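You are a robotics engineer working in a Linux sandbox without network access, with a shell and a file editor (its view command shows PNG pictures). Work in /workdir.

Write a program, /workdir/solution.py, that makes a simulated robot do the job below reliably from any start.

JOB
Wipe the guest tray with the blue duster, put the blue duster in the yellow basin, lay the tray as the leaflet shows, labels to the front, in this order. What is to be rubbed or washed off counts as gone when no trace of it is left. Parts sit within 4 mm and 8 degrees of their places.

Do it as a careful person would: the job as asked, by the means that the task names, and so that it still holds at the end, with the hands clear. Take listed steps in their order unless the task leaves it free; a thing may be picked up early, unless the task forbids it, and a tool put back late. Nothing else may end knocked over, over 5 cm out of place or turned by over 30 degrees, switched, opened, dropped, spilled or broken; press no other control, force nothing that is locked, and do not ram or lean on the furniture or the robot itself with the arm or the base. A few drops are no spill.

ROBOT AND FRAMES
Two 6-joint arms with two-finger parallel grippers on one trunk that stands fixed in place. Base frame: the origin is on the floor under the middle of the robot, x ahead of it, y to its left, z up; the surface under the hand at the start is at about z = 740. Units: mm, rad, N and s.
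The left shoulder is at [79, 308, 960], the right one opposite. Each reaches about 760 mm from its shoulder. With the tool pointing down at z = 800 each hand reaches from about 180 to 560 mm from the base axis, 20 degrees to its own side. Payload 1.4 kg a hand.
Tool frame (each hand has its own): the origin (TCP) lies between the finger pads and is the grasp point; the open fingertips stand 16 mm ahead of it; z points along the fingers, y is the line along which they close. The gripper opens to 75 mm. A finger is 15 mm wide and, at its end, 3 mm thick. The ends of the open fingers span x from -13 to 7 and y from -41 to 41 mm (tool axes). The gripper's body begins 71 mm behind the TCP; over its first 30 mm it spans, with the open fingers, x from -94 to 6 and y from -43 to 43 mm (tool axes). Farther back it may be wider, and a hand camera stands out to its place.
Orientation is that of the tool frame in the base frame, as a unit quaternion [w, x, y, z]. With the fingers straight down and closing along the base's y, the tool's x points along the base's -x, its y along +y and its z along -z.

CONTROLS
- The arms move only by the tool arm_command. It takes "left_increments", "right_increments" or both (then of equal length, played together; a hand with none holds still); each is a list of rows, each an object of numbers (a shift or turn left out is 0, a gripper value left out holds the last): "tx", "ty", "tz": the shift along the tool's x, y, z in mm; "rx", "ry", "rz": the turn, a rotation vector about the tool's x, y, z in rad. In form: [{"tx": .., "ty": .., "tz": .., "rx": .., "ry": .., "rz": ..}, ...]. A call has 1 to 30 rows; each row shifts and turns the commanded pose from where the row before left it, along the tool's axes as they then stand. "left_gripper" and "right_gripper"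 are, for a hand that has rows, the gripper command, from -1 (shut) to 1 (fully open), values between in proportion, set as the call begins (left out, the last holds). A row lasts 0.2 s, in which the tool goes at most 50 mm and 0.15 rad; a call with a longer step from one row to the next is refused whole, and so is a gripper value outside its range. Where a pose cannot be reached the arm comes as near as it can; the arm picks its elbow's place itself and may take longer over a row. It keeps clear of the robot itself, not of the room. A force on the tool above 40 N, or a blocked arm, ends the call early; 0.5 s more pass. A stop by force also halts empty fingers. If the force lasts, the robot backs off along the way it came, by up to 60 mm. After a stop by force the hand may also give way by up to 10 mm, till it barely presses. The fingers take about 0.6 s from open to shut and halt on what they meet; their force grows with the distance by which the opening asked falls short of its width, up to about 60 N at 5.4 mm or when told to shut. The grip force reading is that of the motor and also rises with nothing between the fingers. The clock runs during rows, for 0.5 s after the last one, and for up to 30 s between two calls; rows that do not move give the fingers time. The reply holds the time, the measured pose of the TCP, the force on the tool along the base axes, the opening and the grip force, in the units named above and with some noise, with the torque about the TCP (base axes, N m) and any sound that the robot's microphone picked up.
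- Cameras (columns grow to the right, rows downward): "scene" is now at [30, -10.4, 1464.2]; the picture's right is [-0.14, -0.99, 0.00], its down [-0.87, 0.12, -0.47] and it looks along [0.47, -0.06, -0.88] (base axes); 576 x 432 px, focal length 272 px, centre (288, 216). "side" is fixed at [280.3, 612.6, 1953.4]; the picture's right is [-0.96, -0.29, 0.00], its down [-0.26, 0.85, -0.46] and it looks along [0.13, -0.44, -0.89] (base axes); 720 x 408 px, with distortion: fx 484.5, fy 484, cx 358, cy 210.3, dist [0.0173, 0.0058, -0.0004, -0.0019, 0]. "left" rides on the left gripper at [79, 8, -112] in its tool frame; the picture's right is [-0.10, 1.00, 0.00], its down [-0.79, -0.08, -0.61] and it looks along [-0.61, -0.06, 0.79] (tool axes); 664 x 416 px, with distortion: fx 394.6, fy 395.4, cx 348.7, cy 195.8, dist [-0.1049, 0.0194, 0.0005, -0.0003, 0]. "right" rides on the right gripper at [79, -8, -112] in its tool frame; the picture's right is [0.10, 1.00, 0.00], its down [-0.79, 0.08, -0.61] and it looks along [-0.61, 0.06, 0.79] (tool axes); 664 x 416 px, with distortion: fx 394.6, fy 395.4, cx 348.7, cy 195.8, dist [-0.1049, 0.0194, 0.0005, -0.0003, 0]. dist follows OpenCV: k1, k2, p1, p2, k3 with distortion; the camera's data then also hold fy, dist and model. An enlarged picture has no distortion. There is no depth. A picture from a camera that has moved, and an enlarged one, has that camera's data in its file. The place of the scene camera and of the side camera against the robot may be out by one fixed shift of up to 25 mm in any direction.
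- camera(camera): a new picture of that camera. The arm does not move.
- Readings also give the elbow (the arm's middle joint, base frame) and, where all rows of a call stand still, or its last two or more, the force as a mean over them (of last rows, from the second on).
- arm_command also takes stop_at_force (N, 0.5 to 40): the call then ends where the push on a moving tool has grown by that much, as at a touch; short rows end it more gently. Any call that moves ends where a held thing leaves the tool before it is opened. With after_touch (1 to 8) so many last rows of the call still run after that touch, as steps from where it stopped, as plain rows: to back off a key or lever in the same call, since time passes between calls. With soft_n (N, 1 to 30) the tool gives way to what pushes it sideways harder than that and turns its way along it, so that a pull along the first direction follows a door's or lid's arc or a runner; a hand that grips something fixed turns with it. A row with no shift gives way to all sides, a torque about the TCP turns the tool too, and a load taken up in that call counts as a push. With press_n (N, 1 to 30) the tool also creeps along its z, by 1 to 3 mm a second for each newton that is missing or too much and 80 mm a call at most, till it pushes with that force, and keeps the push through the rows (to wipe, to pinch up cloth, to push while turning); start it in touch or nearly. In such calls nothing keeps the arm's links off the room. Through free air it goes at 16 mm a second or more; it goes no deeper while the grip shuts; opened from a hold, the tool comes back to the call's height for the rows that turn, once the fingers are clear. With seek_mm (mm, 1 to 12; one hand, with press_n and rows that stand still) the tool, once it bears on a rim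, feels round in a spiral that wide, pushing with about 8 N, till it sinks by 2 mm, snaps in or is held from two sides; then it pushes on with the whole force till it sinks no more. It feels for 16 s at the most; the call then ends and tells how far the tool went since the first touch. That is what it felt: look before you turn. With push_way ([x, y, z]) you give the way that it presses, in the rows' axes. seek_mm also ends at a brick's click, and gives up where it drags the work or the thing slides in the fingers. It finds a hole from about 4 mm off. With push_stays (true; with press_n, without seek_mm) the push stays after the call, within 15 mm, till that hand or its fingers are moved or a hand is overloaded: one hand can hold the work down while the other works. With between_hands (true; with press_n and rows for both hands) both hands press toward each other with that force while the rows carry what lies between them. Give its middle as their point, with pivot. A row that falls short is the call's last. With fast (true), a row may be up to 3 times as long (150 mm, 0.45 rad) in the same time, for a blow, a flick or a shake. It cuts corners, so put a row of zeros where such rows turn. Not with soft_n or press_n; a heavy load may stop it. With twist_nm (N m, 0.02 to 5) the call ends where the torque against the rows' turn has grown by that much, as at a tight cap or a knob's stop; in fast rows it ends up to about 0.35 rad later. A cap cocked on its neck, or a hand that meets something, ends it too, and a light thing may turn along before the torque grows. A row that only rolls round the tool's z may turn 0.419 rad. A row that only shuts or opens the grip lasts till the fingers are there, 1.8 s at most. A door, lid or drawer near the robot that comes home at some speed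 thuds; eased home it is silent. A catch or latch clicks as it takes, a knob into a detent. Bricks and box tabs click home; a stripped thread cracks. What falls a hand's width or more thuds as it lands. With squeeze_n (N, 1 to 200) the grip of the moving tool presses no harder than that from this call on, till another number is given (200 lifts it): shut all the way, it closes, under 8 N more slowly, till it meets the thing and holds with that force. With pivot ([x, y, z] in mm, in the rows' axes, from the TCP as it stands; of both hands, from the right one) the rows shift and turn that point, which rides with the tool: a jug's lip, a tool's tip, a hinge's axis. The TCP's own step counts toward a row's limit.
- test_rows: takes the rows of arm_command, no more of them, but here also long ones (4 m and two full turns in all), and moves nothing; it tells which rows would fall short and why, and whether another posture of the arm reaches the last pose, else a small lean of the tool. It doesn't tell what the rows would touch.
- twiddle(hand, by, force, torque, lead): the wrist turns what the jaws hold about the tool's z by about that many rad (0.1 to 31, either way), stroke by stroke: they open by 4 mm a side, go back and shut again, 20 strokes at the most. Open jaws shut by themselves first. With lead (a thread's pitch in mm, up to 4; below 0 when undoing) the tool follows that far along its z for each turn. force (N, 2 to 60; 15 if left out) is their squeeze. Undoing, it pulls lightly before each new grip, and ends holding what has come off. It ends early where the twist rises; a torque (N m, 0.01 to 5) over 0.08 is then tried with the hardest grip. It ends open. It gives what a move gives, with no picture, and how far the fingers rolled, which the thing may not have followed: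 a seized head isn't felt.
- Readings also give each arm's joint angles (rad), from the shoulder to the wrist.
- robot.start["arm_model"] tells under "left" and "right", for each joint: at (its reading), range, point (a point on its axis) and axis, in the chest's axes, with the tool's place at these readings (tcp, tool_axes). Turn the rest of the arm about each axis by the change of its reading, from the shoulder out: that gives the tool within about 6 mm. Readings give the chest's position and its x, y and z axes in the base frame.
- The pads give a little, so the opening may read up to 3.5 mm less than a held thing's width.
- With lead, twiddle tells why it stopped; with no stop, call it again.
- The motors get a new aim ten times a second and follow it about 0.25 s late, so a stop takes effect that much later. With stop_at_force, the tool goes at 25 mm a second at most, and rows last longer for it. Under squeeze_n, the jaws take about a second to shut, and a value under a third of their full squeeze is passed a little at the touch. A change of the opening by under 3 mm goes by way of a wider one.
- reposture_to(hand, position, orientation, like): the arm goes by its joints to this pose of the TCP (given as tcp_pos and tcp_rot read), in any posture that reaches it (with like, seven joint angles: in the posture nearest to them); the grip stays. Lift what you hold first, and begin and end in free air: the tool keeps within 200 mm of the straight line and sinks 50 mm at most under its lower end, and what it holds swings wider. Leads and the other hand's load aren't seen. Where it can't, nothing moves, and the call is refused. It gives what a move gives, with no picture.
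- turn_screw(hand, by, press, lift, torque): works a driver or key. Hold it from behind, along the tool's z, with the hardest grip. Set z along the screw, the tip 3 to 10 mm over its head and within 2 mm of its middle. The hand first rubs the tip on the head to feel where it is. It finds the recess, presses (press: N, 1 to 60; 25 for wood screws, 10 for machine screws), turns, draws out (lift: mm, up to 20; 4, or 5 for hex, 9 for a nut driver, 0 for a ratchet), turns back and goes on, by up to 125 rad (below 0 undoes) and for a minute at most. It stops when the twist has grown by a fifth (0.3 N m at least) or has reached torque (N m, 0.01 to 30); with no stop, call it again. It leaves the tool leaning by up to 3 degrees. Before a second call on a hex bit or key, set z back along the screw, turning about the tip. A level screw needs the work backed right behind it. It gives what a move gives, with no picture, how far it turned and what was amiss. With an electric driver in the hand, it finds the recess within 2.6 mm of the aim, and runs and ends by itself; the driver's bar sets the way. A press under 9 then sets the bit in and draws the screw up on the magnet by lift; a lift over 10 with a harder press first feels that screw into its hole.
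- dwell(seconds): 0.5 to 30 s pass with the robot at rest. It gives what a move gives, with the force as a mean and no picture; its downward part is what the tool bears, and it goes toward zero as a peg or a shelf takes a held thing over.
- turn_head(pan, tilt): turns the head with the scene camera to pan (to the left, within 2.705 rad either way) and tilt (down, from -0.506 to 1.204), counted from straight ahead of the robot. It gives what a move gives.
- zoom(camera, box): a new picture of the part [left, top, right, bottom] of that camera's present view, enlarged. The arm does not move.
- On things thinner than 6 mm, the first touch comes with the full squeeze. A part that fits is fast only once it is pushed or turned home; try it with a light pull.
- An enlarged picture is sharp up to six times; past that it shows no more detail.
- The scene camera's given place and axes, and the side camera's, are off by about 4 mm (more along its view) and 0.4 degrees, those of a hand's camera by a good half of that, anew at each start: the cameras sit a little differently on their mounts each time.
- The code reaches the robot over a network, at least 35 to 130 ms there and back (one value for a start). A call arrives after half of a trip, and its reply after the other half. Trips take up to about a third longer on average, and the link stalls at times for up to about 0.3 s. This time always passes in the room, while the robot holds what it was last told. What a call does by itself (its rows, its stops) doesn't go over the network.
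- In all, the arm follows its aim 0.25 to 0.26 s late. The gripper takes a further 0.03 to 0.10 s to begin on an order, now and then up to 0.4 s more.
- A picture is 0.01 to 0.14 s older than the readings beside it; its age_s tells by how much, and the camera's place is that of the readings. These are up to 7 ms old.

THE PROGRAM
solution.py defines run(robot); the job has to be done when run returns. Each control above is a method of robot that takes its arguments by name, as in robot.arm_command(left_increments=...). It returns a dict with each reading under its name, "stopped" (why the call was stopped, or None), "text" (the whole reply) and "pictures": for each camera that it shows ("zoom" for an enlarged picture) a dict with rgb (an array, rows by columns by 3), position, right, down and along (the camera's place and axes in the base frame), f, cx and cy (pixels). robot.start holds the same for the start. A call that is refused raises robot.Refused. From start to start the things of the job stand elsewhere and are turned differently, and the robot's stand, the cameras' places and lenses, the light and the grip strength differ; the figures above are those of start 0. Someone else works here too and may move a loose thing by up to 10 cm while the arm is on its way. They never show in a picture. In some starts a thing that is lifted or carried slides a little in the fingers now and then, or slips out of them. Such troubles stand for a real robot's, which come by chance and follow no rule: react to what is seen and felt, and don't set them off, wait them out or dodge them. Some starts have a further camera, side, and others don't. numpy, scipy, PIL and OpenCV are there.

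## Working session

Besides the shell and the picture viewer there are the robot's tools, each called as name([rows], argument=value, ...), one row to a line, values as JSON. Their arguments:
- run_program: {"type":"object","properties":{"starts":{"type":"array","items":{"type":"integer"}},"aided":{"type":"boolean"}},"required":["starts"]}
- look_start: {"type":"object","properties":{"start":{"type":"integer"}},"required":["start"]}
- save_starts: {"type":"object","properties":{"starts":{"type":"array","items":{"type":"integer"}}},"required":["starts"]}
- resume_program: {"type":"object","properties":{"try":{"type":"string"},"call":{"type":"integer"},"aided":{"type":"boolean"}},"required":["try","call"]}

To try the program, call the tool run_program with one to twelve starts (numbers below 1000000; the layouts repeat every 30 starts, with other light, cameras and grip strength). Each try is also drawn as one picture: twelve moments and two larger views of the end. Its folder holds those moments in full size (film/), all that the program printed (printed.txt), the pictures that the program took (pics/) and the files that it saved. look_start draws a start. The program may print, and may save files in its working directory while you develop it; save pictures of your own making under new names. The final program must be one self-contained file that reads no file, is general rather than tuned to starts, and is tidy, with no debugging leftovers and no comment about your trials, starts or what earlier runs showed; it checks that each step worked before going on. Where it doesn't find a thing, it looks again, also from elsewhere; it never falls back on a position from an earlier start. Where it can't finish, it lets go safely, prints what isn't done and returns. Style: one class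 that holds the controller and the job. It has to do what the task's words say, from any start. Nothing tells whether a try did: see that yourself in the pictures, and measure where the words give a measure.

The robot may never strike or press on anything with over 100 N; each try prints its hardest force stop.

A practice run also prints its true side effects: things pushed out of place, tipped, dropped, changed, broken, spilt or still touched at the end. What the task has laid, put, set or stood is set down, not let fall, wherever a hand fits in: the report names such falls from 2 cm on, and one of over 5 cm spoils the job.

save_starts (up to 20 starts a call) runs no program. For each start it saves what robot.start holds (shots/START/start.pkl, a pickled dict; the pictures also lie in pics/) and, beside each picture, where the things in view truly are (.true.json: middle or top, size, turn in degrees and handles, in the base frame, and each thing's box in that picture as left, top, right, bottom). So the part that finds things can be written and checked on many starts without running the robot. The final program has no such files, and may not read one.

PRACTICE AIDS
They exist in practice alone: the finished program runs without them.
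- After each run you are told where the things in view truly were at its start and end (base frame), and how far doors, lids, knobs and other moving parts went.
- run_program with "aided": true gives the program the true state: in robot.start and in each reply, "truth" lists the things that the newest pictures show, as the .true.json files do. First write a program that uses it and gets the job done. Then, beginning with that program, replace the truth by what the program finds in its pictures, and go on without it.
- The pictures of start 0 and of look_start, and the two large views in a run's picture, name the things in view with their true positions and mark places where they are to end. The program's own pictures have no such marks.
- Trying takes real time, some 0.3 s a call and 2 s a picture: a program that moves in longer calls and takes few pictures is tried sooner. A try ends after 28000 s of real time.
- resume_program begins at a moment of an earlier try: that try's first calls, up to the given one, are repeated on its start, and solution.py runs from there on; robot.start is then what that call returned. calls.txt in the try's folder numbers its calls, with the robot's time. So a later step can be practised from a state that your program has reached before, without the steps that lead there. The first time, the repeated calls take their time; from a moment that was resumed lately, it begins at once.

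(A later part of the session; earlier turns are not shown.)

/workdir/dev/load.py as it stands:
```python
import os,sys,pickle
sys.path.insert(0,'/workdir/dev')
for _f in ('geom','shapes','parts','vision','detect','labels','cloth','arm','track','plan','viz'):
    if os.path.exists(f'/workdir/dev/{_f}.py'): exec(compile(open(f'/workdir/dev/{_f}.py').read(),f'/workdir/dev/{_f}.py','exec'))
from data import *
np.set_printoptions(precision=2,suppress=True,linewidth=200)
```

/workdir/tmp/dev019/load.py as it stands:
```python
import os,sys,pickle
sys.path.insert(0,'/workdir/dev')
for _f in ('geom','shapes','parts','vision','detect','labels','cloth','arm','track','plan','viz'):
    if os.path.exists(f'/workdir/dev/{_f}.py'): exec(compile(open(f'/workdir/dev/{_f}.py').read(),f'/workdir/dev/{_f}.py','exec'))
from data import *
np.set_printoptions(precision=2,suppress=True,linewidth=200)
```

```bash
cd /workdir; cat dev/ctl.py dev/ctl_job.py
```

```text
# ---------------------------------------------------------------- the controller

ROW_KEYS = ("tx", "ty", "tz", "rx", "ry", "rz")
MOST_TRIES = 9
TRAY_DOUBT = 0.3


def tolerances(sideways, height, lean, turn):
    """Weights under which a miss by one of these amounts counts as one."""
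    return np.diag(1 / np.array([sideways, sideways, height, lean, lean, turn]))


class GuestTray:
    """Controls the two arms and the cameras, and does the job with them."""

    def __init__(self, robot):
        self.robot = robot
        self.arms = [make_arm(name, robot.start) for name in SIDES]
        self.things = make_things()
        self.tray, self.basin, self.duster = (self.things[name] for name in ("tray", "basin", "duster"))
        self.parts = [self.things[row[0]] for row in LAYOUT]
        self.head = self.region = None
        self.wiped = self.disturbed = False

    def standing(self, *without):
        """The things whose places are known and that no hand holds."""
        without = [id(thing) for thing in (*without, *(arm.held for arm in self.arms))]
        return [thing for thing in self.things.values() if thing.T is not None and id(thing) not in without]

    def obstacles(self, *without):
        return self.standing(*without) + [PLATE]

    # ------------------------------------------------------------ moving

    def note(self, reply):
        for arm in self.arms:
            note_joints(arm, read_joints(reply, arm.name))
            arm.gap = reply[arm.name + "_finger_gap"]
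        return reply

    def send(self, arm, poses, opening=None, **options):
        """Commands a run of poses, one row each, and tells whether the arm was let finish it."""
        rows = []
        for T in poses:
            for step in tool_line(arm.command, T, 48.0, 0.145):
                rows.append(dict(zip(ROW_KEYS, row_between(arm.command, step).tolist())))
                arm.command = step
        if opening is not None:
            arm.opening = float(np.clip(opening, 0, FULL_OPENING))
            options[arm.name + "_gripper"] = 2 * arm.opening / FULL_OPENING - 1
        for first in range(0, len(rows), 30):
            options[arm.name + "_increments"] = rows[first:first + 30]
            reply = self.note(self.robot.arm_command(**options))
            if reply["stopped"] or "out of reach" in reply["text"]:
                break
        else:
            if np.linalg.norm(arm.command[:3, 3] - tool_pose(arm.side, arm.q)[:3, 3]) < 35:
                return True
        arm.command, arm.in_step = tool_pose(arm.side, arm.q + arm.sag), False
        return False

    def get_in_step(self, arm):
        """Makes the commanded pose known again, after the robot has changed it by itself."""
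        T = tool_pose(arm.side, arm.q + arm.sag)
        x, y, z, w = Rotation.from_matrix(T[:3, :3]).as_quat().tolist()
        try:
            self.note(self.robot.reposture_to(hand=arm.name, position=T[:3, 3].tolist(), orientation=[w, x, y, z]))
            arm.command, arm.in_step = T, True
        except self.robot.Refused:
            arm.command = T

    def follow(self, arm, legs, speed=180.0, free=True, **options):
        """Moves along paths of readings, one after another. In free air, the arm's sag is learnt."""
        steps = [arm.q[None]]
        for leg in legs:
            if len(leg) and np.abs(leg - steps[-1][-1]).max() > 0.0015:
                steps.append(paced(arm.side, np.vstack([steps[-1][-1], leg]), speed))
        aims, way = aims_for(arm, np.vstack(steps[1:] or steps))
        finished = self.send(arm, tool_pose(arm.side, aims), **options)
        if finished and free and arm.in_step:
            arm.sag += 0.25 * np.abs(way) * np.clip(aims[-1] - way * FRICTION - arm.sag - arm.q, -0.012, 0.012)
        return finished

    def line(self, arm, T, speed=90.0, **options):
        """Moves the tool straight towards a pose, as far as the arm reaches."""
        return self.follow(arm, [reachable_part(arm, tool_line(true_tool(arm), T, 8.0, 0.05))], speed, **options)

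    def rise(self, arm, level=CLEAR_HEIGHT):
        """Lifts the hand and its load straight up, above a level."""
        if underside(arm, arm.q) < level - 3:
            self.follow(arm, [ascent(arm, arm.q, level)], 110.0, free=False)
        if not arm.in_step:
            self.get_in_step(arm)

    def travel(self, arm, goal, **options):
        """Takes the arm, over all things, to these readings; the other arm makes way first."""
        if goal is None or not np.isfinite(goal).all():
            return False
        for other in self.arms:
            if other is not arm:
                self.park(other)
        if not arm.in_step:
            self.rise(arm)
        out = self.parking_way(arm)[::-1] if arm.parked else arm.q[None]
        arm.parked = False
        up, over, down = route(arm, out[-1], goal, self.obstacles())
        legs = [np.vstack([out, up]), over, down]
        return self.follow(arm, [np.vstack(legs[:2]), down] if len(out) > 1 else legs, **options)

    @staticmethod
    def parking_way(arm):
        """Out of the head's view, with the arm drawn in while it passes the side."""
        return np.array([TUCKED - [0.6, 0, 0, 0, 0, 0], TUCKED, PARKED]) * [arm.side, 1, 1, 1, 1, 1]

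    def park(self, arm):
        for _ in range(3):
            if not arm.parked and not arm.held:
                if not arm.in_step:
                    self.rise(arm)
                way = self.parking_way(arm)
                up, over, down = route(arm, arm.q, way[0], self.obstacles())
                arm.parked = self.follow(arm, [up, np.vstack([over, down, way])], 210.0)

    def settle(self, arm, goal, point, weights, tries=4):
        """Moves the fewest joints till the weighted miss, at a point of the tool, is below one."""
        for attempt in range(tries):
            tool = true_tool(arm)
            at = apply(tool, point)
            miss = weights @ np.r_[apply(goal, point) - at, between(tool, goal)[3:]]
            if np.linalg.norm(miss) < 1:
                return attempt
            step = least_joints(weights @ joint_rates(arm.side, arm.q, at), miss)
            step *= 0.12 / max(np.abs(step).max(), 0.12)
            if not self.follow(arm, [np.clip(arm.q + step, JOINT_LOW, JOINT_HIGH)[None]], 60.0):
                break
        return tries

    def set_fingers(self, arm, opening, **options):
        self.send(arm, [arm.command] * 2, opening, **options)

    # ------------------------------------------------------------ seeing

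    def overview(self, points=None):
        """An enlarged picture from the head, put together from tiles, of these points or the table."""
        size, tile = np.array(self.head.rgb.shape[1::-1]), np.array([144, 108])
        low, high = np.array([0, 45]), np.array([size[0], 369])
        if points is not None:
            pixels = np.clip(project(self.head, points)[0], 0, size)
            low, high = pixels.min(0), pixels.max(0)
        counts = np.maximum(np.ceil((high - low) / tile), 1).astype(int)
        corner = np.clip((low + high - counts * tile) // 2, 0, size - counts * tile).astype(int)
        tiles = [[self.robot.zoom(camera="scene", box=np.r_[corner + tile * (i, j), corner + tile * (i + 1, j + 1)].tolist())
                  ["pictures"]["zoom"] for i in range(counts[0])] for j in range(counts[1])]
        rgb = np.vstack([np.hstack([picture["rgb"] for picture in row]) for row in tiles])
        return make_view({**tiles[0][0], "rgb": rgb}, self.head.T)

    def look(self, arm, sought=None):
        """A picture from the hand. It is placed by the things in it, and corrects their poses in turn.

        Its clarity tells, by name, how well each thing in view showed. If one is plainly not there,
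        the table counts as disturbed until the next survey.
        """
        rows, columns = self.robot.start["pictures"][arm.name]["rgb"].shape[:2]
        view = make_view(self.robot.zoom(camera=arm.name, box=[0, 0, columns, rows])["pictures"]["zoom"], None)
        view.blinds.append(Record(T=true_tool(arm), shape=hand_shape(arm.gap)))
        view.screens, view.clarity = self.standing() + view.blinds, {}
        if arm.held is not None:
            view.screens.append(Record(T=true_tool(arm) @ arm.grip, shape=arm.held.shape))
        landmarks = self.standing(self.duster)
        view.agreement = locate_camera(arm, view, landmarks)
        for thing, own in zip(landmarks, view.agreement.each):
            outlook = view.T[:3, 3] - middle_of(thing)
            if own.count > 20 and (thing is sought or outlook[2] > 0.3 * np.linalg.norm(outlook)):
                view.clarity[thing.name] = self.update(view, thing, own, own.count > 45 or thing is sought)
                if view.clarity[thing.name] < 0.25 and own.count > 45 and arm.calibrated and thing.alarms < 2:
                    thing.alarms += 1
                    self.disturbed = True
        return view

    def update(self, view, thing, own, prominent):
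        """Takes over a thing's own fit, or else tries a wider one; tells how clearly the thing showed."""
        clarity = own.support / thing.shape.crisp
        if thing is self.tray or not view.agreement.placed and clarity > 0.55:
            return clarity
        if clarity > 0.55:
            self.correct(thing, own.T @ inv(thing.T), max(own.doubt, 0.6))
        elif prominent and (view.agreement.placed or view.agreement.count < 2 * own.count):
            wider = fit_level(view, thing, view.screens, 7.0)
            if wider.count > 0.7 * own.count and wider.support > 0.75 * thing.shape.crisp:
                self.correct(thing, wider.motion, 2.5)
                return wider.support / thing.shape.crisp
        return clarity

    def calibrate(self, arm):
        """Looks at the tray with the wrist turned in several ways, to learn the arm's errors."""
        places = apply(self.tray.T, [[x, y, 0] for x in (-130, 0, 130) for y in (-80, 0, 80)])
        place = min(places, key=lambda place: abs(radius_from(arm, place) - 340) - place[0] / 4)
        for _ in range(0 if arm.calibrated else 2):
            good = 0
            for tilt, spin in ((0.0, 1.2), (0.45, 0.0), (0.0, -1.2)):
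                swing = np.arctan2(place[1] - 300 * arm.side, place[0] - 60)
                tool = pose(rz(swing) @ ry(np.pi - tilt) @ rz(spin), place)
                self.travel(arm, viewpoint(arm, place, self.obstacles(), tool))
                good += self.look(arm).agreement.support > 0.48
            if good == 3:
                break
            self.survey()
        arm.calibrated = True

    def riders(self, thing):
        """The parts that sit in their places in a thing."""
        return [part for part in self.parts if part.holder is thing and part.T is not None and thing.T is not None
                and not any(part is arm.held for arm in self.arms)
                and np.linalg.norm(part.T[:3, 3] - home_pose(part)[:3, 3]) < 15]

    def correct(self, thing, motion, doubt):
        """Moves what is known of a thing's pose, and that of all that sits in it."""
        for rider in self.riders(thing):
            self.correct(rider, motion, max(rider.doubt, doubt))
        thing.T, thing.doubt = squared(motion @ thing.T), TRAY_DOUBT if thing is self.tray else doubt

    def unsettle(self, thing, doubt=2.0):
        """Notes that a thing, and all that sits in it, may have been moved a little."""
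        if thing is not self.tray and thing.T is not None:
            self.correct(thing, np.eye(4), max(thing.doubt, doubt))

    def read(self, view, thing, screens):
        """Reads a thing's label; among its neighbours in the stand, a bottle is read only if need be."""
        if not (thing.shape is BOTTLE and self.in_place(thing, 3.0) and label_known(thing)):
            read_label(view, thing, screens)

    def sight(self, arm, thing, doubt=3.0):
        """Looks at a standing thing from the hand; if it is in view but does not show, forgets its pose."""
        self.unsettle(thing, doubt)
        view = self.look(arm, thing)
        clarity = duster_share(view, thing) if thing is self.duster else view.clarity.get(thing.name)
        if clarity is not None and clarity < 0.5:
            thing.missed_at.append(middle_of(thing))
            forget(thing)
        elif clarity is not None:
            self.read(view, thing, view.screens)
        return thing.T is not None

    def visit(self, thing, **options):
        """Takes the nearer hand to where it sees a thing, and looks at it."""
        arm = nearest(self.arms, middle_of(thing))
        self.calibrate(arm)
        return (thing.T is not None and self.travel(arm, viewpoint(arm, middle_of(thing), self.obstacles(), **options))
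                and self.sight(arm, thing))

    def first_survey(self):
        """Turns the head to the table, corrects its camera by the tray, and finds everything."""
        for arm in self.arms:
            self.park(arm)
        for pan in (0.1 + 0.4 * self.robot.start["head pan, tilt"][0], 0.0, 0.35, -0.3):
            self.robot.turn_head(pan=pan, tilt=1.05)
            picture = self.robot.camera(camera="scene")["pictures"]["scene"]
            self.head = make_view(picture, given_pose(picture))
            view = self.overview()
            find_tray(view, colour_maps(view), self.tray)
            if self.tray.T is not None:
                self.head.T, self.tray.doubt = view.T, TRAY_DOUBT
                find_leaflet(view, self.things["leaflet"])
                self.survey(view)
                outlines = [apply(thing.T, thing.shape.skin[:, :3]) for thing in self.standing(self.things["leaflet"])]
                self.region = ConvexHull(np.vstack(outlines)[:, :2]).equations
                self.search()
                return True
        return False

    def survey(self, view=None):
        """Checks from the head that everything is where it is thought to be, and finds what is not."""
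        if view is None:
            for arm in self.arms:
                self.park(arm)
            view = self.overview()
        for arm in (arm for arm in self.arms if arm.held):
            view.blinds += [Record(T=np.eye(4), shape=arm_shape(arm.side, true_joints(arm))),
                            Record(T=true_tool(arm), shape=hand_shape(arm.gap)),
                            Record(T=true_tool(arm) @ arm.grip, shape=arm.held.shape)]
        self.disturbed = False
        for thing in self.standing(self.duster):
            self.check(view, thing)
        for part in self.missing(self.parts):
            trial = part.tries and part.holder.T is not None and Record(shape=part.shape, T=home_pose(part))
            result = trial and fit_level(view, trial, self.standing() + view.blinds, 1.5)
            if result and result.count > 25 and result.support > 0.75 * part.shape.crisp:
                part.T, part.doubt = result.motion @ trial.T, 2.5
        self.find_missing(view, SEARCH_AREA)
        if not any(arm.held is self.duster for arm in self.arms):
            self.duster.T = find_duster(view, self.standing())
        return view

    def check(self, view, thing):
        """Compares a thing's pose with the head's picture, which is less exact than one from a hand."""
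        screens = self.standing() + view.blinds
        result = fit_level(view, thing, screens, 2.5)
        if result.count < 25:
            return
        if result.support > 0.55 * thing.shape.crisp:
            self.read(Record(**{**vars(view), "T": inv(result.motion) @ view.T}), thing, screens)
            moved = np.linalg.norm(result.step[:3]) + abs(result.step[5]) * thing.shape.radius / 2
            if moved > (1.2 if thing is self.tray else 4.0):
                self.correct(thing, result.motion, 2.5)
            elif moved > 2.0:
                self.unsettle(thing)
        elif thing is self.tray:
            self.follow_tray(view)
        elif thing.shape is LEAFLET:
            find_leaflet(view, thing)
        else:
            forget(thing)

    def follow_tray(self, view):
        """Finds the tray anew, after it has been moved."""
        trial = Record(shape=TRAY, T=None)
        find_tray(Record(**vars(view)), colour_maps(view), trial)
        if trial.T is not None:
            T = fit_level(view, trial, view.blinds, 3.0).motion @ trial.T
            turn = wrap(heading(T) - heading(self.tray.T), np.pi)
            self.correct(self.tray, flat(*T[:3, 3], heading(self.tray.T) + turn) @ inv(self.tray.T), 2.5)

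    def missing(self, things):
        return [thing for thing in things if thing.T is None and not any(thing is arm.held for arm in self.arms)]

    def find_missing(self, view, area):
        maps = self.missing([self.basin] + self.parts) and colour_maps(view, self.standing() + view.blinds)
        for group, tumbled in (([self.basin], False), (self.parts, False), (self.parts, True)):
            sought = self.missing(group)
            if sought:
                find(view, maps, sought, self.standing(self.duster), tumbled, area)
            for thing in (thing for thing in sought if thing.T is not None):
                read_label(view, thing, self.standing() + view.blinds)

    def search(self):
        """Looks from the hands for what the head has not found: where it was, in the shadows, elsewhere."""
        sought = [thing for thing in self.missing([self.basin] + self.parts) if thing.searches < 3]
        for thing in sought:
            thing.searches += 1
            if thing.last is not None:
                thing.T = thing.last
                self.visit(thing, outlooks=(250 * UP,))
        places = places_within(self.region, 110, 25) + 8 * UP
        places = places[(clearance(places[:, None], 0.0, self.obstacles()) > 5)
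                        & (np.minimum(*(radius_from(arm, places) for arm in self.arms)) < 760)]
        hidden_by_parts, hidden_by_leaflet = (
            ~unobstructed(self.head.T[:3, 3], places, np.zeros(len(places)), screens)
            for screens in (self.standing(self.things["leaflet"]), self.standing(*self.parts)))
        unseen = 0.03 + hidden_by_parts + 0.1 * hidden_by_leaflet
        near = np.linalg.norm(places[:, None] - places, axis=-1) < 150
        for _ in range(12):
            if not self.missing(sought):
                break
            k = np.argmax(near @ unseen)
            arm = nearest(self.arms, places[k])
            self.calibrate(arm)
            if self.travel(arm, viewpoint(arm, places[k], self.obstacles())):
                view = self.look(arm)
                self.find_missing(view, places[k, :2, None] + [-220, 220])
                unseen[near[k] & in_frame(view, project(view, places)[0], 30)
                       & unobstructed(view.T[:3, 3], places, np.zeros(len(places)), view.screens)] = 0
            unseen[near[k]] *= 0.3

    # ------------------------------------------------------------ the job

    def work(self):
        if self.first_survey() and self.basin.T is not None:
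            self.wiped = self.wipe()
            if self.duster_in_basin():
                self.lay_tray()

    def finish(self):
        """Empties the hands and takes them clear."""
        for arm in self.arms:
            if self.still_holds(arm):
                self.give_back(arm)
            self.park(arm)

    def left_undone(self):
        if self.tray.T is None:
            return ["everything: the tray was not found"]
        return (["wiping the tray"] * (not self.wiped) + ["putting the duster in the basin"] * (not self.duster_in_basin())
                + [f"laying the {part.name}" for part in self.parts if not self.in_place(part, 1.6)])


def run(robot):
    job = GuestTray(robot)
    try:
        job.work()
    except robot.Refused as refusal:
        print("Stopped early, as a call was refused:", refusal)
    job.finish()
    undone = job.left_undone()
    print("Not done: " + ", ".join(undone) if undone else "Done: tray wiped, duster in the basin, tray laid.")
```

```bash
cd /workdir; cat dev/ctl_lay.py
```

```text
    # ------------------------------------------------------------ taking and putting

    def in_hand(self, arm):
        """The grasp that the arm has, in the form of grasps to choose from."""
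        return Record(tools=true_tool(arm)[None], grips=arm.grip[None], widths=np.array([arm.gap]),
                      openings=np.array([arm.gap]), costs=np.zeros(1), leeway=1.0)

    def still_holds(self, arm):
        """Whether the fingers still rest on the thing; if not, its place is no longer known."""
        if arm.held and arm.gap < 0.6 * arm.width:
            forget(arm.held)
            arm.held.last, arm.held = None, None
        return arm.held is not None

    def approach(self, thing, move):
        """Brings the open hand over a thing, looking twice; returns how far that is from its planned pose."""
        arm, planned, turn = move.arm, thing.T, label_turns(thing)[0]
        self.calibrate(arm)
        top = apply(planned, thing.shape.skin[:, :3])[:, 2].max()
        for near in (False, True):
            if thing.T is None:
                return None
            tool, before = thing.T @ inv(planned) @ move.tool, thing.T
            if near:
                q = readings_for(arm, tool)
                arrived = joint_room(q) > -0.02 and self.travel(
                    arm, ascent(arm, q, underside(arm, q) + top + 22 - tool[2, 3])[-1], opening=move.opening)
            else:
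                arrived = self.travel(arm, viewpoint(arm, middle_of(thing), self.obstacles(), tool))
            if (not arrived or not self.sight(arm, thing, 1.5 if near else 3.0) or self.disturbed
                    or thing.holder and self.laid(thing)
                    or np.linalg.norm(thing.T[:3, 3] - before[:3, 3]) > (12 if near else 7)
                    or abs(wrap(label_turns(thing)[0] - turn)) > 0.3):
                return None
        return thing.T @ inv(planned)

    def take(self, thing, move):
        """Closes the hand on a thing, and tells whether it has it."""
        arm, correction = move.arm, self.approach(thing, move)
        if correction is None:
            return False
        tool = correction @ move.tool
        if thing is self.duster:
            self.line(arm, shifted(tool, -4 * UP), 60.0, free=False)
        elif self.line(arm, tool, 70.0):
            self.settle(arm, tool, PAD, tolerances(2.2, 2.2, 0.05, 0.05), 3)
        else:
            self.rise(arm)
            self.disturbed = True
            return False
        self.set_fingers(arm, 0.0, squeeze_n=thing.shape.squeeze)
        width = 10.0 if thing is self.duster else move.width
        if not 0.6 * width - 1 < arm.gap < width + 8:
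            self.set_fingers(arm, move.opening)
            self.rise(arm)
            self.disturbed = True
            return False
        miss = inv(true_tool(arm)) @ tool
        arm.held, arm.width, arm.source = thing, arm.gap, thing.T
        arm.grip = arm.first_grip = pose(ry(rotvec(miss[:3, :3])[1]), miss[:3, 3] * [1, 0, 1]) @ move.grip
        return True

    def fit_grip(self, arm, view):
        """Finds in the hand's picture how the thing sits between the fingers."""
        tool, results = true_tool(arm), []
        axes = np.kron(np.eye(2), tool[:3, :3])
        for prior in (spread(1.2, 1.2, 1.0, 0.012, 0.02, 0.02), spread(6, 1.5, 7, 0.02, 0.16, 0.03)):
            trial = Record(shape=arm.held.shape, T=tool @ arm.first_grip)
            results.append(fit(view, [trial], view.screens[:-1], apply(tool, PAD), axes @ prior @ axes.T))
        slid = results[1].support > max(results[0].support + 0.1, 0.6 * arm.held.shape.crisp)
        arm.grip = inv(tool) @ results[int(slid)].motion @ tool @ arm.first_grip
        if slid:
            arm.first_grip = arm.grip
        arm.held.T = tool @ arm.grip
        return results

    def inspect(self, arm, move):
        """Looks at the held thing and at its place; false if either is not as the move was planned for."""
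        thing = arm.held
        holder = thing.holder if move.kind == "lay" and thing.holder is not self.tray else None
        if holder:
            self.unsettle(holder, 1.5)
        view = self.look(arm, holder)
        if thing is self.duster:
            return not self.disturbed
        self.fit_grip(arm, view)
        change = between(move.target @ inv(move.grip), self.aim(thing, move) @ inv(arm.grip))
        return not self.disturbed and np.linalg.norm(change[:3]) < 12 and np.linalg.norm(change[3:]) < 0.2

    @staticmethod
    def aim(thing, move):
        """The move's target, after what has since been seen of the thing's holder and label."""
        if move.kind != "lay":
            return move.target
        home, turns = home_pose(thing), label_turns(thing)
        return home @ pose(rz(turns[0] if len(turns) == 1 else heading(inv(home) @ move.target)))

    def height(self, arm, move):
        """How far the held thing is above its seat."""
        return (true_tool(arm) @ arm.grip - self.aim(arm.held, move))[2, 3]

    def enter(self, arm, move, poses):
        """Leads the held thing into its close-fitting place along these poses, which count from its seat."""
        def tools():
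            return self.aim(arm.held, move) @ poses @ inv(arm.grip)

        self.line(arm, tools()[0])
        if not self.inspect(arm, move):
            return False
        self.settle(arm, tools()[0], arm.grip[:3, 3], tolerances(1.5, 1.5, 0.04, 0.025), 3)
        path = np.vstack([tool_line(a, b, 4.0, 0.04) for a, b in zip(tools(), tools()[1:])])
        self.follow(arm, [reachable_part(arm, path)], 30.0, free=False)
        return True

    def insert(self, arm, move, depth):
        """Takes the held thing past the rim of its place, by another corner each time that it catches."""
        options = entries(arm, self.aim(arm.held, move), depth, self.obstacles())
        for poses in (options * 2)[:4]:
            if not self.enter(arm, move, poses) or not self.still_holds(arm):
                return False
            if self.height(arm, move) < max(depth - 8, 7):
                return True
            self.line(arm, shifted(true_tool(arm), (depth + 10 - self.height(arm, move)) * UP), free=False)
        return False

    def line_up(self, arm, move):
        """Holds the thing just above its seat, where nothing drags on it, and brings it to its place.

        If it fits closely in a holder that has slid on the tray, it draws that back.
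        """
        thing = arm.held
        weights = tolerances(1.2, 2.0, 0.03, 0.1 if thing.shape.turns == ROUND and thing.label is None else 1 / thing.shape.radius)
        for step in range(6):
            target = self.aim(thing, move)
            astray = (due_pose(thing) - target)[:3, 3] * [1, 1, 0] * (thing.shape is not COVER)
            draws = thing.shape.lead and np.linalg.norm(astray) > 1.7 and 0 < step < 5
            aside = astray + unit(astray) * thing.shape.lead.play if draws else astray / 2 * (step > 0 or not thing.shape.lead)
            tool = shifted(target, aside + move.drop * UP) @ inv(arm.grip)
            if step == 0:
                self.line(arm, tool, 70.0, free=not thing.shape.lead)
            elif self.settle(arm, tool, arm.grip[:3, 3], weights, 3) == 0 or step == 5 or step > 1 and not draws:
                break
            if not self.still_holds(arm) or not self.inspect(arm, move):
                return False
        return self.height(arm, move) < move.drop + 4 and (true_tool(arm) @ arm.grip)[2, 2] > 0.994

    def put(self, move):
        """Carries the held thing to the move's target and sets it down; false if that did not come about."""
        arm, thing = move.arm, move.arm.held
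        depth = rise_over(move.target, thing.shape, self.obstacles(self.tray))
        miss = between(true_tool(arm) @ arm.grip, move.target)
        if move.kind == "lay" and np.linalg.norm(miss[:3]) < 9 and np.linalg.norm(miss[3:]) < 0.3:
            done = self.line_up(arm, move)
        else:
            q = readings_for(arm, move.target @ inv(arm.grip))
            done = (joint_room(q) > -0.03 and self.travel(arm, ascent(arm, q, underside(arm, q) + depth + 22)[-1])
                    and self.still_holds(arm) and self.inspect(arm, move))
            if done and move.kind == "lay":
                done = (not thing.shape.lead or self.insert(arm, move, depth)) and self.line_up(arm, move)
            elif done:
                height = 3.0 if thing is self.duster else -1.0
                self.line(arm, shifted(move.target, height * UP) @ inv(arm.grip), 45.0, free=False)
        if self.still_holds(arm) and done:
            self.let_go(arm, self.aim(thing, move), move.release)
        return done

    def let_go(self, arm, T, opening):
        """Opens the hand, lifts it off the thing that now stands at about T, and looks whether it does."""
        thing = arm.held
        miss = between(T, true_tool(arm) @ arm.grip) * [1, 1, 0, 0, 0, 1]
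        self.set_fingers(arm, opening)
        arm.held, thing.T = None, twist(miss * (np.linalg.norm(miss) < 8), T[:3, 3]) @ T
        if thing.holder:
            self.unsettle(thing.holder)
        top = apply(T, thing.shape.skin[:, :3])[:, 2].max()
        self.rise(arm, underside(arm, arm.q) + top + 28 - true_tool(arm)[2, 3])
        self.sight(arm, thing, 2.0)

    def give_back(self, arm):
        """Lowers the held thing where it was taken from until it touches, and lets go."""
        q = readings_for(arm, arm.source @ inv(arm.grip))
        if joint_room(q) > -0.03:
            self.travel(arm, ascent(arm, q, underside(arm, q) + 45)[-1])
        if self.still_holds(arm):
            height = lowest(arm.held.shape, true_tool(arm) @ arm.grip) - TABLE
            self.line(arm, shifted(true_tool(arm), -height * UP), 30.0, free=False, stop_at_force=6)
            self.let_go(arm, arm.source, arm.gap + 14)

    def draw(self, thing, move):
        """Slides a thing that the hand has closed on along the table."""
        arm, start = move.arm, true_tool(move.arm)
        way = move.target[:3, 3] - thing.T[:3, 3]
        self.line(arm, shifted(start, 0.15 * way + 2 * UP), 30.0, free=False)
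        self.line(arm, shifted(start, way + UP), 50.0, free=False)
        self.let_go(arm, move.target, move.release)

    # ------------------------------------------------------------ laying the tray

    def in_place(self, thing, slack=1.0):
        """Whether a part sits in its holder, and on the tray, as the leaflet shows, for all that is known."""
        if thing.T is None or thing.holder.T is None or not upright(thing.T):
            return False
        miss = inv(home_pose(thing)) @ thing.T
        astray = np.linalg.norm((thing.T - due_pose(thing))[:2, 3]) if thing.shape is not COVER else 0.0
        turns = label_turns(thing)
        turn = 0.0 if len(turns) == ROUND else np.abs(wrap(turns - heading(miss))).min()
        return (max(np.linalg.norm(miss[:2, 3]) - (1 if thing.shape.lead else 0), astray) < 2.7 * slack
                and abs(miss[2, 3]) < 3 and turn < (0.03 if thing.shape.radius > 90 else 0.09) * slack)

    def ready(self, thing):
        """Whether the holder of a part is there to take it."""
        return thing.holder is self.tray or self.ready(thing.holder) and self.in_place(thing.holder, 6.0)

    def targets(self, thing):
        """The poses in which a thing would sit as the leaflet shows."""
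        return (home_pose(thing) if self.ready(thing) else due_pose(thing)) @ pose(rz(label_turns(thing)))

    def deliver(self, arm, move):
        """Lays what the arm holds in its place, or else sets it down where it can be taken anew."""
        thing = arm.held
        for attempt in range(6):
            if not self.still_holds(arm):
                return
            if self.disturbed:
                self.rise(arm)
                self.survey()
            picks, targets, obstacles, plan = self.in_hand(arm), self.targets(thing), self.obstacles(), None
            if move.kind == "lay" and attempt < 3 and self.ready(thing):
                plan = plan_lay([(arm, picks)], thing.shape, targets, obstacles)
            elif move.kind != "lay" and attempt == 0:
                plan = best_place(arm, thing.shape, picks, move.target[None], obstacles, False)
            plan = plan or plan_aside(self.arms, arm, picks, thing, targets, obstacles, self.region)
            if not plan or self.put(plan):
                break
        if self.still_holds(arm):
            self.give_back(arm)

    def shift(self, thing, ready):
        """Makes the next move with a part, towards its place or else aside; false if none can be planned."""
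        move = plan_move(self.arms, thing, self.targets(thing), self.obstacles(thing), self.region, ready)
        if move and self.take(thing, move):
            if move.kind == "draw":
                self.draw(thing, move)
            else:
                self.deliver(move.arm, move)
        return move is not None

    def lay(self, thing):
        """One step towards having a part in its place: finding it, reading it, making room, or moving it."""
        thing.tries += 1
        if self.disturbed or thing.T is None:
            self.survey()
            self.search()
        for _ in range(2):
            if thing.T is not None and not label_known(thing):
                self.visit(thing, outlooks=label_outlooks(thing))
        if thing.T is None or not self.ready(thing) or self.in_place(thing):
            return
        settle_label(thing)
        home = Record(shape=thing.shape, T=home_pose(thing))
        loose = [part for part in self.standing(thing) if part.holder and not self.in_place(part, 6.0)]
        intruders = [part for part in loose if overlap(home, part)]
        if intruders or not self.shift(thing, True):
            if not any(self.shift(part, False) for part in intruders or self.hindrances(thing, loose)):
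                self.visit(thing)

    def hindrances(self, thing, loose):
        """Those loose parts, next to a thing or to its place, without which it could be moved."""
        ends = np.array([middle_of(thing), home_pose(thing)[:3, 3]])
        near = sorted(loose, key=lambda part: np.linalg.norm(ends - middle_of(part), axis=1).min() - part.shape.radius)
        for group in [[part] for part in near[:3]] + [near[:4]]:
            if plan_move(self.arms, thing, self.targets(thing), self.obstacles(thing, *group), self.region):
                return group
        return []

    def laid(self, thing):
        """Whether a part needs no more work; one that carries others is not lifted again."""
        return self.in_place(thing, 1.0 + thing.tries / 10) and (label_known(thing) or thing.tries > 4) or any(self.riders(thing))

    def lay_tray(self):
        """Lays the parts step by step, and checks all from the head after each step."""
        for count in LAYOUT_STEPS:
            for _ in range(4):
                waiting = [part for part in self.parts[:count] if not self.laid(part) and part.tries < MOST_TRIES]
                for part in waiting:
                    while self.ready(part) and not self.laid(part) and part.tries < MOST_TRIES:
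                        self.lay(part)
                if waiting:
                    self.survey()
                    self.search()
```

```bash
cd /workdir; cat dev/plan.py
```

```text
# ---------------------------------------------------------------- planning

PAD = np.array([-3.0, 0.0, 8.0])
LENS_AXIS = np.array([-0.61, 0.0, 0.79])
PARKED = np.array([2.35, 0.3, 1.6, 1.24, 0.0, 0.0])
TUCKED = np.array([1.9, -0.1, 1.8, 1.44, 0.0, 0.0])
CLEAR_HEIGHT = TABLE + 125
REGRASP_COST = 3.0

# The way of a thing's leading corner into a close-fitting place: how far it is short of its side of
# the place, the share of the play that it takes up there, its depth, and the share of the lean.
ENTRY = ((5, 0, -5, 1), (3, 0, 0, 1), (0, 0.8, 4.5, 1), (0, 0.8, 9, 0.9), (0, 0.8, 13, 0.4), (0, 0, 17, 0))


def clearance(points, radii, obstacles):
    """The least gap between each set of spheres and the obstacles, up to 40 mm."""
    gaps = np.full(points.shape[:-1], 40.0)
    radii = np.broadcast_to(radii, gaps.shape)
    for thing in obstacles:
        offset = points - middle_of(thing)
        near = np.einsum("...i,...i", offset, offset) < (thing.shape.radius + radii + 40) ** 2
        for body in thing.shape.solids if near.any() else ():
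            gaps[near] = np.minimum(gaps[near], distance(points[near], body, thing.T) - radii[near])
    return gaps.min(-1)


def grasps(thing):
    """Ways to take a thing: poses of the tool, widths between the pads, and costs."""
    tools, widths, costs = [], [], []
    for place in thing.shape.pinches:
        ways = rz(np.pi * (np.arange(24) / 12 if place.axis is None else np.array([0.5, 1.5]) - place.axis / 2))
        R = ways[:, None] @ ry(np.radians(np.arange(0, 360, 5)))
        poses = thing.T @ pose(R, (ways @ place.point)[:, None] - R @ PAD).reshape(-1, 4, 4)
        tools.append(poses[(poses[:, 2, 2] < -0.42) & (np.abs(poses[:, 2, 1]) < 0.12)])
        widths += [place.width] * len(tools[-1])
        costs += [place.cost] * len(tools[-1])
    return np.vstack(tools), np.array(widths), np.array(costs)


def strained(arm, tools, widths, costs, shortfall):
    """Grasps near these that are askew or fall short, and their poses once the thing has yielded."""
    rng = np.random.default_rng(0)
    nearer = shifted(tools, 0.16 * ([60, 300 * arm.side, 0] - tools[:, :3, 3]) * [1, 1, 0])
    promise = (tools[:, 2, 2] < -0.5) * (joint_room(readings_for(arm, nearer)) > 0) + 1e-3
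    chosen = rng.choice(len(tools), 40000, p=promise / promise.sum())
    pitch, yaw, skew, short, high = rng.uniform(-1, 1, (5, len(chosen)))
    tools, ahead = tools[chosen], unit(tools[chosen, :3, 2] * [1, 1, 0])
    yaw, skew, short, high = 0.45 * yaw ** 3, 0.5 * skew ** 5, shortfall * short ** 2, 8 * high ** 2
    places = apply(tools, PAD) - short[:, None] * ahead + high[:, None] * UP
    square = tools[:, :3, :3] @ ry(0.045 * pitch)
    askew = rz(yaw) @ Rotation.from_rotvec(np.cross(tools[:, :3, 1], UP) * skew[:, None]).as_matrix() @ square
    costs = costs[chosen] + 1 + 6 * np.abs(yaw) + 10 * np.abs(skew) + short / 2.5 + high / 6
    return pose(askew, places - askew @ PAD), pose(square, places - square @ PAD), widths[chosen], costs


def reach_costs(arm, tools, rise, least=0.02):
    """How awkward these poses are for the arm, which also has to get that far above them."""
    room = np.minimum(*(joint_room(readings_for(arm, shifted(tools, z * UP))) for z in (0, rise)))
    tilt = np.arccos(np.clip(-tools[:, 2, 2], -1, 1))
    costs = 1.5 * tilt ** 2 + 1.5 * np.clip(1 - room / 0.25, 0, 1) ** 2
    return np.where((room > least) & (tilt < 1.17 - least), costs, np.inf)


def room_costs(arm, tools, widths, margins, obstacles, thing, ample=14.0, least=1.0):
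    """How tight it is for the open hand around a thing at these poses, and the openings that suit."""
    q, costs, openings = readings_for(arm, tools), [], []
    for margin, cost in margins:
        opening = np.minimum(widths + margin, FULL_OPENING)
        points, radii = arm_spheres(arm.side, q, tools, opening)
        gap = clearance(points, radii, obstacles)
        over_table = points[..., 2] - radii - TABLE
        blocked = (gap < least) | (over_table.min(1) < least + 0.5) | (clearance(points, radii, thing) < 1)
        body = np.minimum(gap, over_table[:, radii > 8].min(1))
        cost = cost + 2.0 * np.clip(1 - body / ample, 0, 1) ** 2 + 0.7 * np.maximum(4 - body, 0)
        costs.append(np.where(blocked, np.inf, cost))
        openings.append(opening)
    best = np.argmin(costs, 0), np.arange(len(tools))
    return np.array(costs)[best], np.array(openings)[best]


def rise_over(T, shape, obstacles):
    """How far a thing at T has to rise to be free of whatever it stands in."""
    probe_points = apply(T, shape.skin[:, :3])
    tops = [apply(other.T, other.shape.skin[:, :3])[:, 2].max() for other in obstacles
            if other.shape.floor and clearance(probe_points, 0.0, [other]) < 8]
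    return max([lowest(shape, T)] + tops) - lowest(shape, T)


def pick_options(arm, thing, obstacles, shortfall=None):
    """The best grasps that this arm can take a thing with; given a shortfall, strained ones."""
    tools, widths, costs = grasps(thing)
    square = tools
    if shortfall is not None and len(tools):
        tools, square, widths, costs = strained(arm, tools, widths, costs, shortfall)
    tips = apply(tools, hand_points(widths + 8)[:, HAND_SPHERES[:, 2] > 0])[..., 2].min(1) - 1.5
    rise = np.maximum(lowest(thing.shape, thing.T) + np.where(widths < 10, 7.0, 3.5) - tips, 0)
    tools, square = shifted(tools, rise[:, None] * UP), shifted(square, rise[:, None] * UP)
    costs = np.where(rise < 10, costs + rise / 6, np.inf)
    costs += reach_costs(arm, tools, rise_over(thing.T, thing.shape, obstacles) + 35)
    order = np.argsort(costs)[:np.isfinite(costs).sum()]
    openings, itself = np.zeros(len(costs)), [] if thing.shape is DUSTER else [thing]
    for batch in np.array_split(order, len(order) // 500 + 1)[:6]:
        tight, openings[batch] = room_costs(arm, tools[batch], widths[batch], ((24, 0), (14, 0.5), (8, 2)),
                                            obstacles, itself)
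        costs[batch] += tight
        chosen = np.flatnonzero(np.isfinite(costs) & (openings > 0))
        if len(chosen) > 150:
            break
    return Record(tools=tools[chosen], grips=inv(square[chosen]) @ thing.T, widths=widths[chosen],
                  openings=openings[chosen], costs=costs[chosen], leeway=0.0)


def move_with(arm, picks, k, **more):
    return Record(arm=arm, tool=picks.tools[k], grip=picks.grips[k], width=picks.widths[k],
                  opening=picks.openings[k], **more)


def best_place(arm, shape, picks, targets, obstacles, final):
    """The cheapest of these grasps and target poses, or nothing; a grasp once taken gets more leeway.

    A final place needs a good view. Where the fingers have no room, the thing is let go a little above.
    """
    drops = np.array([2.5, 5.5, 8.5, 11.5] if final and (shape is SOAP or picks.leeway) else [2.5 * final])
    pick, target, drop = (k.ravel() for k in np.indices((len(picks.costs), len(targets), len(drops))))
    tools = shifted(targets[target] @ inv(picks.grips)[pick], drops[drop, None] * UP)
    grazing = np.clip(0.55 + tools[:, 2, :3] @ LENS_AXIS, 0, 1)
    costs = picks.costs[pick] + (5 if final else 1) * grazing + drop * (1.5 if shape.lead else 0.4)
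    costs += reach_costs(arm, tools, rise_over(targets[0], shape, obstacles) + 35, 0.03 - 0.04 * picks.leeway)
    order = np.argsort(costs)[:np.isfinite(costs).sum()]
    best = None
    for batch in np.array_split(order, len(order) // 120 + 1)[:16]:
        if not len(batch) or best and best.cost < costs[batch[0]] + 0.3:
            break
        tight, openings = room_costs(arm, tools[batch], picks.widths[pick[batch]], ((20, 0), (12, 0.2), (6, 0.6)),
                                     obstacles, [], least=1.5 - 3 * picks.leeway)
        k = np.argmin(costs[batch] + tight)
        if costs[batch[k]] + tight[k] < (best.cost if best else np.inf):
            best = move_with(arm, picks, pick[batch[k]], cost=costs[batch[k]] + tight[k], release=openings[k],
                             target=targets[target[batch[k]]], drop=drops[drop[batch[k]]],
                             kind="lay" if final else "set aside")
    return best


def entry(lead, side, depth):
    """The poses, counted from its seat, that take a thing into a place of this depth by one side."""
    corner, way, lean = lead.corner * side[:3], lead.way * side[:3], lead.lean * side[:3] * side[3]
    return np.array([twist(np.r_[(taken * lead.play - short) * side[3] * way + max(depth - deep, 2.5) * UP,
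                                 share * np.cross(UP, lean)], corner) for short, taken, deep, share in ENTRY])


def entries(arm, target, depth, obstacles):
    """The entries that the arm can make with what it holds, the easiest first."""
    found = []
    for side in ((x, y, 0, scale) for x in (-1, 1) for y in (-1, 1) for scale in (1, 0.6, 0.1)):
        poses = entry(arm.held.shape.lead, np.array(side), depth)
        tools = target @ poses @ inv(arm.grip)
        cost = reach_costs(arm, tools, 0.0, -0.03).max() + 6 * (1 - side[3])
        if np.isfinite(cost):
            gap = clearance(*arm_spheres(arm.side, readings_for(arm, tools), tools, arm.gap), obstacles).min()
            found.append((cost + max(6 - gap, 0) / 2, poses))
    return [poses for _, poses in sorted(found, key=lambda option: option[0])]


def cheapest(moves):
    return min((move for move in moves if move), key=lambda move: move.cost, default=None)


def radius_from(arm, places):
    return np.linalg.norm(places[..., :2] - [60, 300 * arm.side], axis=-1)


def nearest(arms, place):
    return min(arms, key=lambda arm: radius_from(arm, place))


def places_within(region, margin, step):
    """Places on the table that lie within a convex region, grown by a margin."""
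    places = level_grid(SEARCH_AREA, step, TABLE).reshape(-1, 3)
    return places[(places[:, :2] @ region[:, :2].T + region[:, 2] < margin).all(1)]


def free_spots(giver, taker, shape, obstacles, region):
    """Roomy places on the table or the tray where one arm can leave a thing for another, or itself."""
    places = places_within(region, -10, 15)
    around = np.r_[[[0, 0, 12]], 25 * rz(np.arange(8) * np.pi / 4)[:, :, 0] + 30 * UP,
                   70 * rz(np.arange(8) * np.pi / 4)[:, :, 0] + 60 * UP]
    costs = sum(np.clip(1 - clearance(places[:, None] + point, 0.0, obstacles) / 30, 0, 1) for point in around) / 2
    for arm, far in ((giver, 450), (taker, 400)):
        costs += (np.maximum(radius_from(arm, places) - far, 0) + np.maximum(260 - radius_from(arm, places), 0)) / 80
    spots = []
    while len(spots) < 8 and np.isfinite(costs.min()):
        place = places[costs.argmin()]
        costs[np.linalg.norm(places - place, axis=1) < 20 + shape.radius / 3] = np.inf
        spots.append(np.r_[place[:2], support_level(place, obstacles)])
    return spots


def stages_at(spot, shape, rest, obstacles):
    """The poses in which a thing can lie at a spot in this way, well apart from all else."""
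    poses = flat(*spot, np.arange(24) * np.pi / 12) @ rest
    points = apply(poses, shape.skin[:, :3])
    points[..., 2] = np.maximum(points[..., 2], TABLE + 16)
    return poses[clearance(points, 0.0, obstacles) > 10]


def plan_lay(options, shape, targets, obstacles):
    return cheapest(best_place(arm, shape, picks, targets, obstacles, True) for arm, picks in options)


def plan_aside(arms, giver, picks, thing, targets, obstacles, region, rival=np.inf):
    """A move that sets a thing down where it can be taken anew and laid, if that beats the rival."""
    taker = nearest(arms, targets[0, :3, 3])
    rests = thing.shape.rests if thing.T[2, 2] < -0.5 else thing.shape.rests[:1]
    best, budget = None, 14
    for spot in free_spots(giver, taker, thing.shape, obstacles, region):
        for stages in (stages_at(spot, thing.shape, rest, obstacles) for rest in rests):
            for _ in range(4):
                move = len(stages) and budget and best_place(giver, thing.shape, picks, stages, obstacles, False)
                if not move or move.cost + REGRASP_COST + 1 > rival:
                    break
                staged = Record(shape=thing.shape, T=move.target)
                onward = plan_lay([(arm, pick_options(arm, staged, obstacles)) for arm in arms],
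                                  thing.shape, targets, obstacles)
                move.cost += REGRASP_COST + (onward.cost if onward else 50)
                if move.cost < rival:
                    best, rival = move, move.cost
                stages, budget = stages[np.linalg.norm(stages - move.target, axis=(1, 2)) > 0.6], budget - 1
    return best


def plan_move(arms, thing, targets, obstacles, region, ready=True):
    """The next move of a standing thing towards one of the targets; if it is not ready for them, aside."""
    for shortfall in (None, 0.0):
        options = [(arm, pick_options(arm, thing, obstacles, shortfall)) for arm in arms]
        giver, picks = min(options, key=lambda option: option[1].costs.min(initial=np.inf))
        if len(picks.costs):
            direct = plan_lay(options, thing.shape, targets, obstacles) if ready and shortfall is None else None
            rival = direct.cost if direct else np.inf
            if rival < picks.costs.min() + REGRASP_COST + 1:
                return direct
            return plan_aside(arms, giver, picks, thing, targets, obstacles, region, rival) or direct
    return plan_draw(arms, thing, obstacles)


def plan_draw(arms, thing, obstacles):
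    """A move that slides a thing along the table, to where it is better in reach."""
    arm = nearest(arms, thing.T[:3, 3])
    picks = pick_options(arm, thing, obstacles, shortfall=20.0)
    inward = unit(([60, 300 * arm.side, 0] - thing.T[:3, 3]) * [1, 1, 0])
    shares = np.linspace(0.15, 1, 7)[:, None]
    for k in np.argsort(picks.costs)[:60:4]:
        for length, angle in ((length, angle) for length in (90, 60, 35) for angle in (0, -0.4, 0.4, -0.8, 0.8)):
            way = length * rz(angle) @ inward
            tools = shifted(picks.tools[k], shares * way + 3 * UP)
            q = readings_for(arm, tools)
            if (joint_room(q).min() > 0.02
                    and clearance(*arm_spheres(arm.side, q, tools, picks.openings[k]), obstacles).min() > 3
                    and clearance(apply(shifted(thing.T, shares * way + 3 * UP), thing.shape.skin[:, :3]),
                                  0.0, obstacles).min() > 6):
                return move_with(arm, picks, k, cost=picks.costs[k], release=picks.openings[k],
                                 target=shifted(thing.T, way), drop=0.0, kind="draw")
    return None


def viewpoint(arm, point, obstacles, tool=None, outlooks=(380 * UP,)):
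    """Readings at which the hand is above all things and its camera sees a point, or nothing.

    They are near to those of a tool pose, if that is given; else the camera is near to an outlook,
    which is counted from the point.
    """
    swing = np.arctan2(point[1] - 300 * arm.side, point[0] - 60)
    R = [rz(swing + turn) @ ry(np.pi - tilt) for tilt in (-0.3, 0, 0.3, 0.6) for turn in np.arange(-2, 2.1, 0.5)]
    if tool is not None:
        R += [rot(share * np.cross(tool[:3, 2], -UP) + turn * UP) @ tool[:3, :3]
              for share in (0, 0.3, 0.6, 1.0) for turn in (0, -0.4, 0.4, -0.9, 0.9)]
    R = np.array(R)
    seen = arm.mount[:3, 3] + np.outer([190, 230, 270, 310, 350, 400, 460], [-0.39, 0.0, 0.92])
    tools = pose(R[:, None], point - np.einsum("rij,dj->rdi", R, seen)).reshape(-1, 4, 4)
    q = readings_for(arm, tools)
    tools, q = tools[joint_room(q) > 0.04], q[joint_room(q) > 0.04]
    if not len(q):
        return None
    if tool is None:
        costs = np.linalg.norm(apply(tools, arm.mount[:3, 3])[:, None] - point - outlooks, axis=-1).min(1) / 60
    else:
        costs = (np.linalg.norm(np.nan_to_num(q - readings_for(arm, tool)), axis=1)
                 + np.linalg.norm(tools[:, :3, 3] - point, axis=1) / 100)
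    points, radii = arm_spheres(arm.side, q, tools, arm.gap)
    costs += np.maximum(CLEAR_HEIGHT - (points[..., 2] - radii).min(1), 0) / 8
    return q[np.argmin(costs + np.maximum(20 - clearance(points, radii, obstacles), 0))]


def plan_rub(arm, places, obstacles):
    """The cheapest turn of the tool in which the shut hand can pass over all these places."""
    swing = np.arctan2(places[:, 1].mean() - 300 * arm.side, places[:, 0].mean() - 60)
    best = Record(cost=np.inf)
    for tilt in np.arange(-0.3, 0.95, 0.15):
        for spin in np.arange(-1.6, 1.7, 0.4):
            tools = pose(rz(swing) @ ry(np.pi - tilt) @ rz(spin), places)
            cost = reach_costs(arm, tools, 30.0).max() + 0.1 * abs(spin)
            if cost < best.cost:
                cost += room_costs(arm, tools, np.full(len(tools), 10.0), ((0, 0),), obstacles, [], 28.0)[0].max()
                best = min(best, Record(cost=cost, R=tools[0, :3, :3]), key=lambda option: option.cost)
    return best


def moving_spheres(arm, q):
    """The spheres of an arm at these readings, with what it holds."""
    tool = true_tool(arm, q)
    points, radii = arm_spheres(arm.side, q, tool, arm.gap)
    if arm.held is None:
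        return points, radii
    skin = apply(arm.grip, arm.held.shape.skin[::2, :3])
    return np.concatenate([points, apply(tool, skin)], -2), np.r_[radii, np.ones(len(skin))]


def underside(arm, q):
    points, radii = moving_spheres(arm, q)
    return (points[..., 2] - radii).min(-1)


def reachable_part(arm, tools):
    """The readings for a run of poses, as far as the arm can follow it."""
    path = readings_for(arm, tools)
    room = np.nan_to_num(np.minimum(path - JOINT_LOW - [0, 0, 0.1, 0, 0, 0], JOINT_HIGH - path).min(-1), nan=-1)
    return path[np.cumsum(room < 0) == 0]


def raised(arm, path, level=CLEAR_HEIGHT):
    """The path with the arm lifted at the shoulder wherever the hand or its load is below the level."""
    path = path.copy()
    for _ in range(3):
        lever = radius_from(arm, true_tool(arm, path)[:, :3, 3])
        path[:, 1] -= np.maximum(level - underside(arm, path), 0) / np.maximum(lever, 200)
    return path


def ascent(arm, q, level=CLEAR_HEIGHT):
    """A path from these readings as straight up as can be, until hand and load are above the level."""
    tool = true_tool(arm, q)
    height = max(level - underside(arm, q), 0)
    path = np.vstack([q, reachable_part(arm, tool_line(tool, shifted(tool, height * UP), 10.0, 0.1))])
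    return np.vstack([path, raised(arm, path[-1:], level)])


def route(arm, start, goal, obstacles):
    """A path of readings that goes up, over all low things and round the tall ones, and down."""
    up, down = ascent(arm, start), ascent(arm, goal)[::-1]
    start, goal = up[-1], down[0]
    ends = clearance(*moving_spheres(arm, np.array([start, goal])), obstacles).min()
    first, last = (np.r_[q[0], TUCKED[1:5], q[5]] for q in (start, goal))
    paths, gaps = [], []
    for stops in ([], [(start + last) / 2], [(first + goal) / 2], [first], [last], [first, last]):
        stops = [start] + stops + [goal]
        paths.append(raised(arm, np.vstack([joint_line(a, b, int(np.abs(b - a).max() / 0.05) + 1)
                                            for a, b in zip(stops, stops[1:])])))
        gaps.append(clearance(*moving_spheres(arm, paths[-1]), obstacles).min())
        if gaps[-1] > min(25, ends - 2):
            break
    return up, paths[np.argmax(gaps)], down


def paced(side, path, speed):
    """The path, after its first point, in steps of one row each that start and end gently."""
    tools = tool_pose(side, path)
    turns = Rotation.from_matrix(tools[1:, :3, :3] @ np.swapaxes(tools[:-1, :3, :3], 1, 2)).magnitude()
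    lengths = np.max([np.linalg.norm(np.diff(tools[:, :3, 3], axis=0), axis=1), 330 * turns,
                      330 * np.abs(np.diff(path, axis=0)).max(1)], axis=0)
    gone = np.r_[0, np.cumsum(lengths + 1e-6)]
    count = int(gone[-1] / (0.2 * speed) + 1.8)
    steps = np.minimum(np.minimum(np.arange(count), np.arange(count)[::-1]) + 1, 2)
    marks = gone[-1] * np.cumsum(steps) / steps.sum()
    return np.array([np.interp(marks, gone, column) for column in path.T]).T


def aims_for(arm, path):
    """What to command so that the soft joints follow a path: each that moves is led by its friction."""
    anchor, way, aims = arm.q, np.zeros(6), []
    for q in path:
        moves = np.abs(q - anchor) > 0.0015
        way, anchor = np.where(moves, np.sign(q - anchor), way), np.where(moves, q, anchor)
        aims.append(anchor + arm.sag + way * (FRICTION + BACKLASH) + np.abs(way) * arm.play)
    return np.clip(aims, JOINT_LOW - 0.03, JOINT_HIGH + 0.03), way
```

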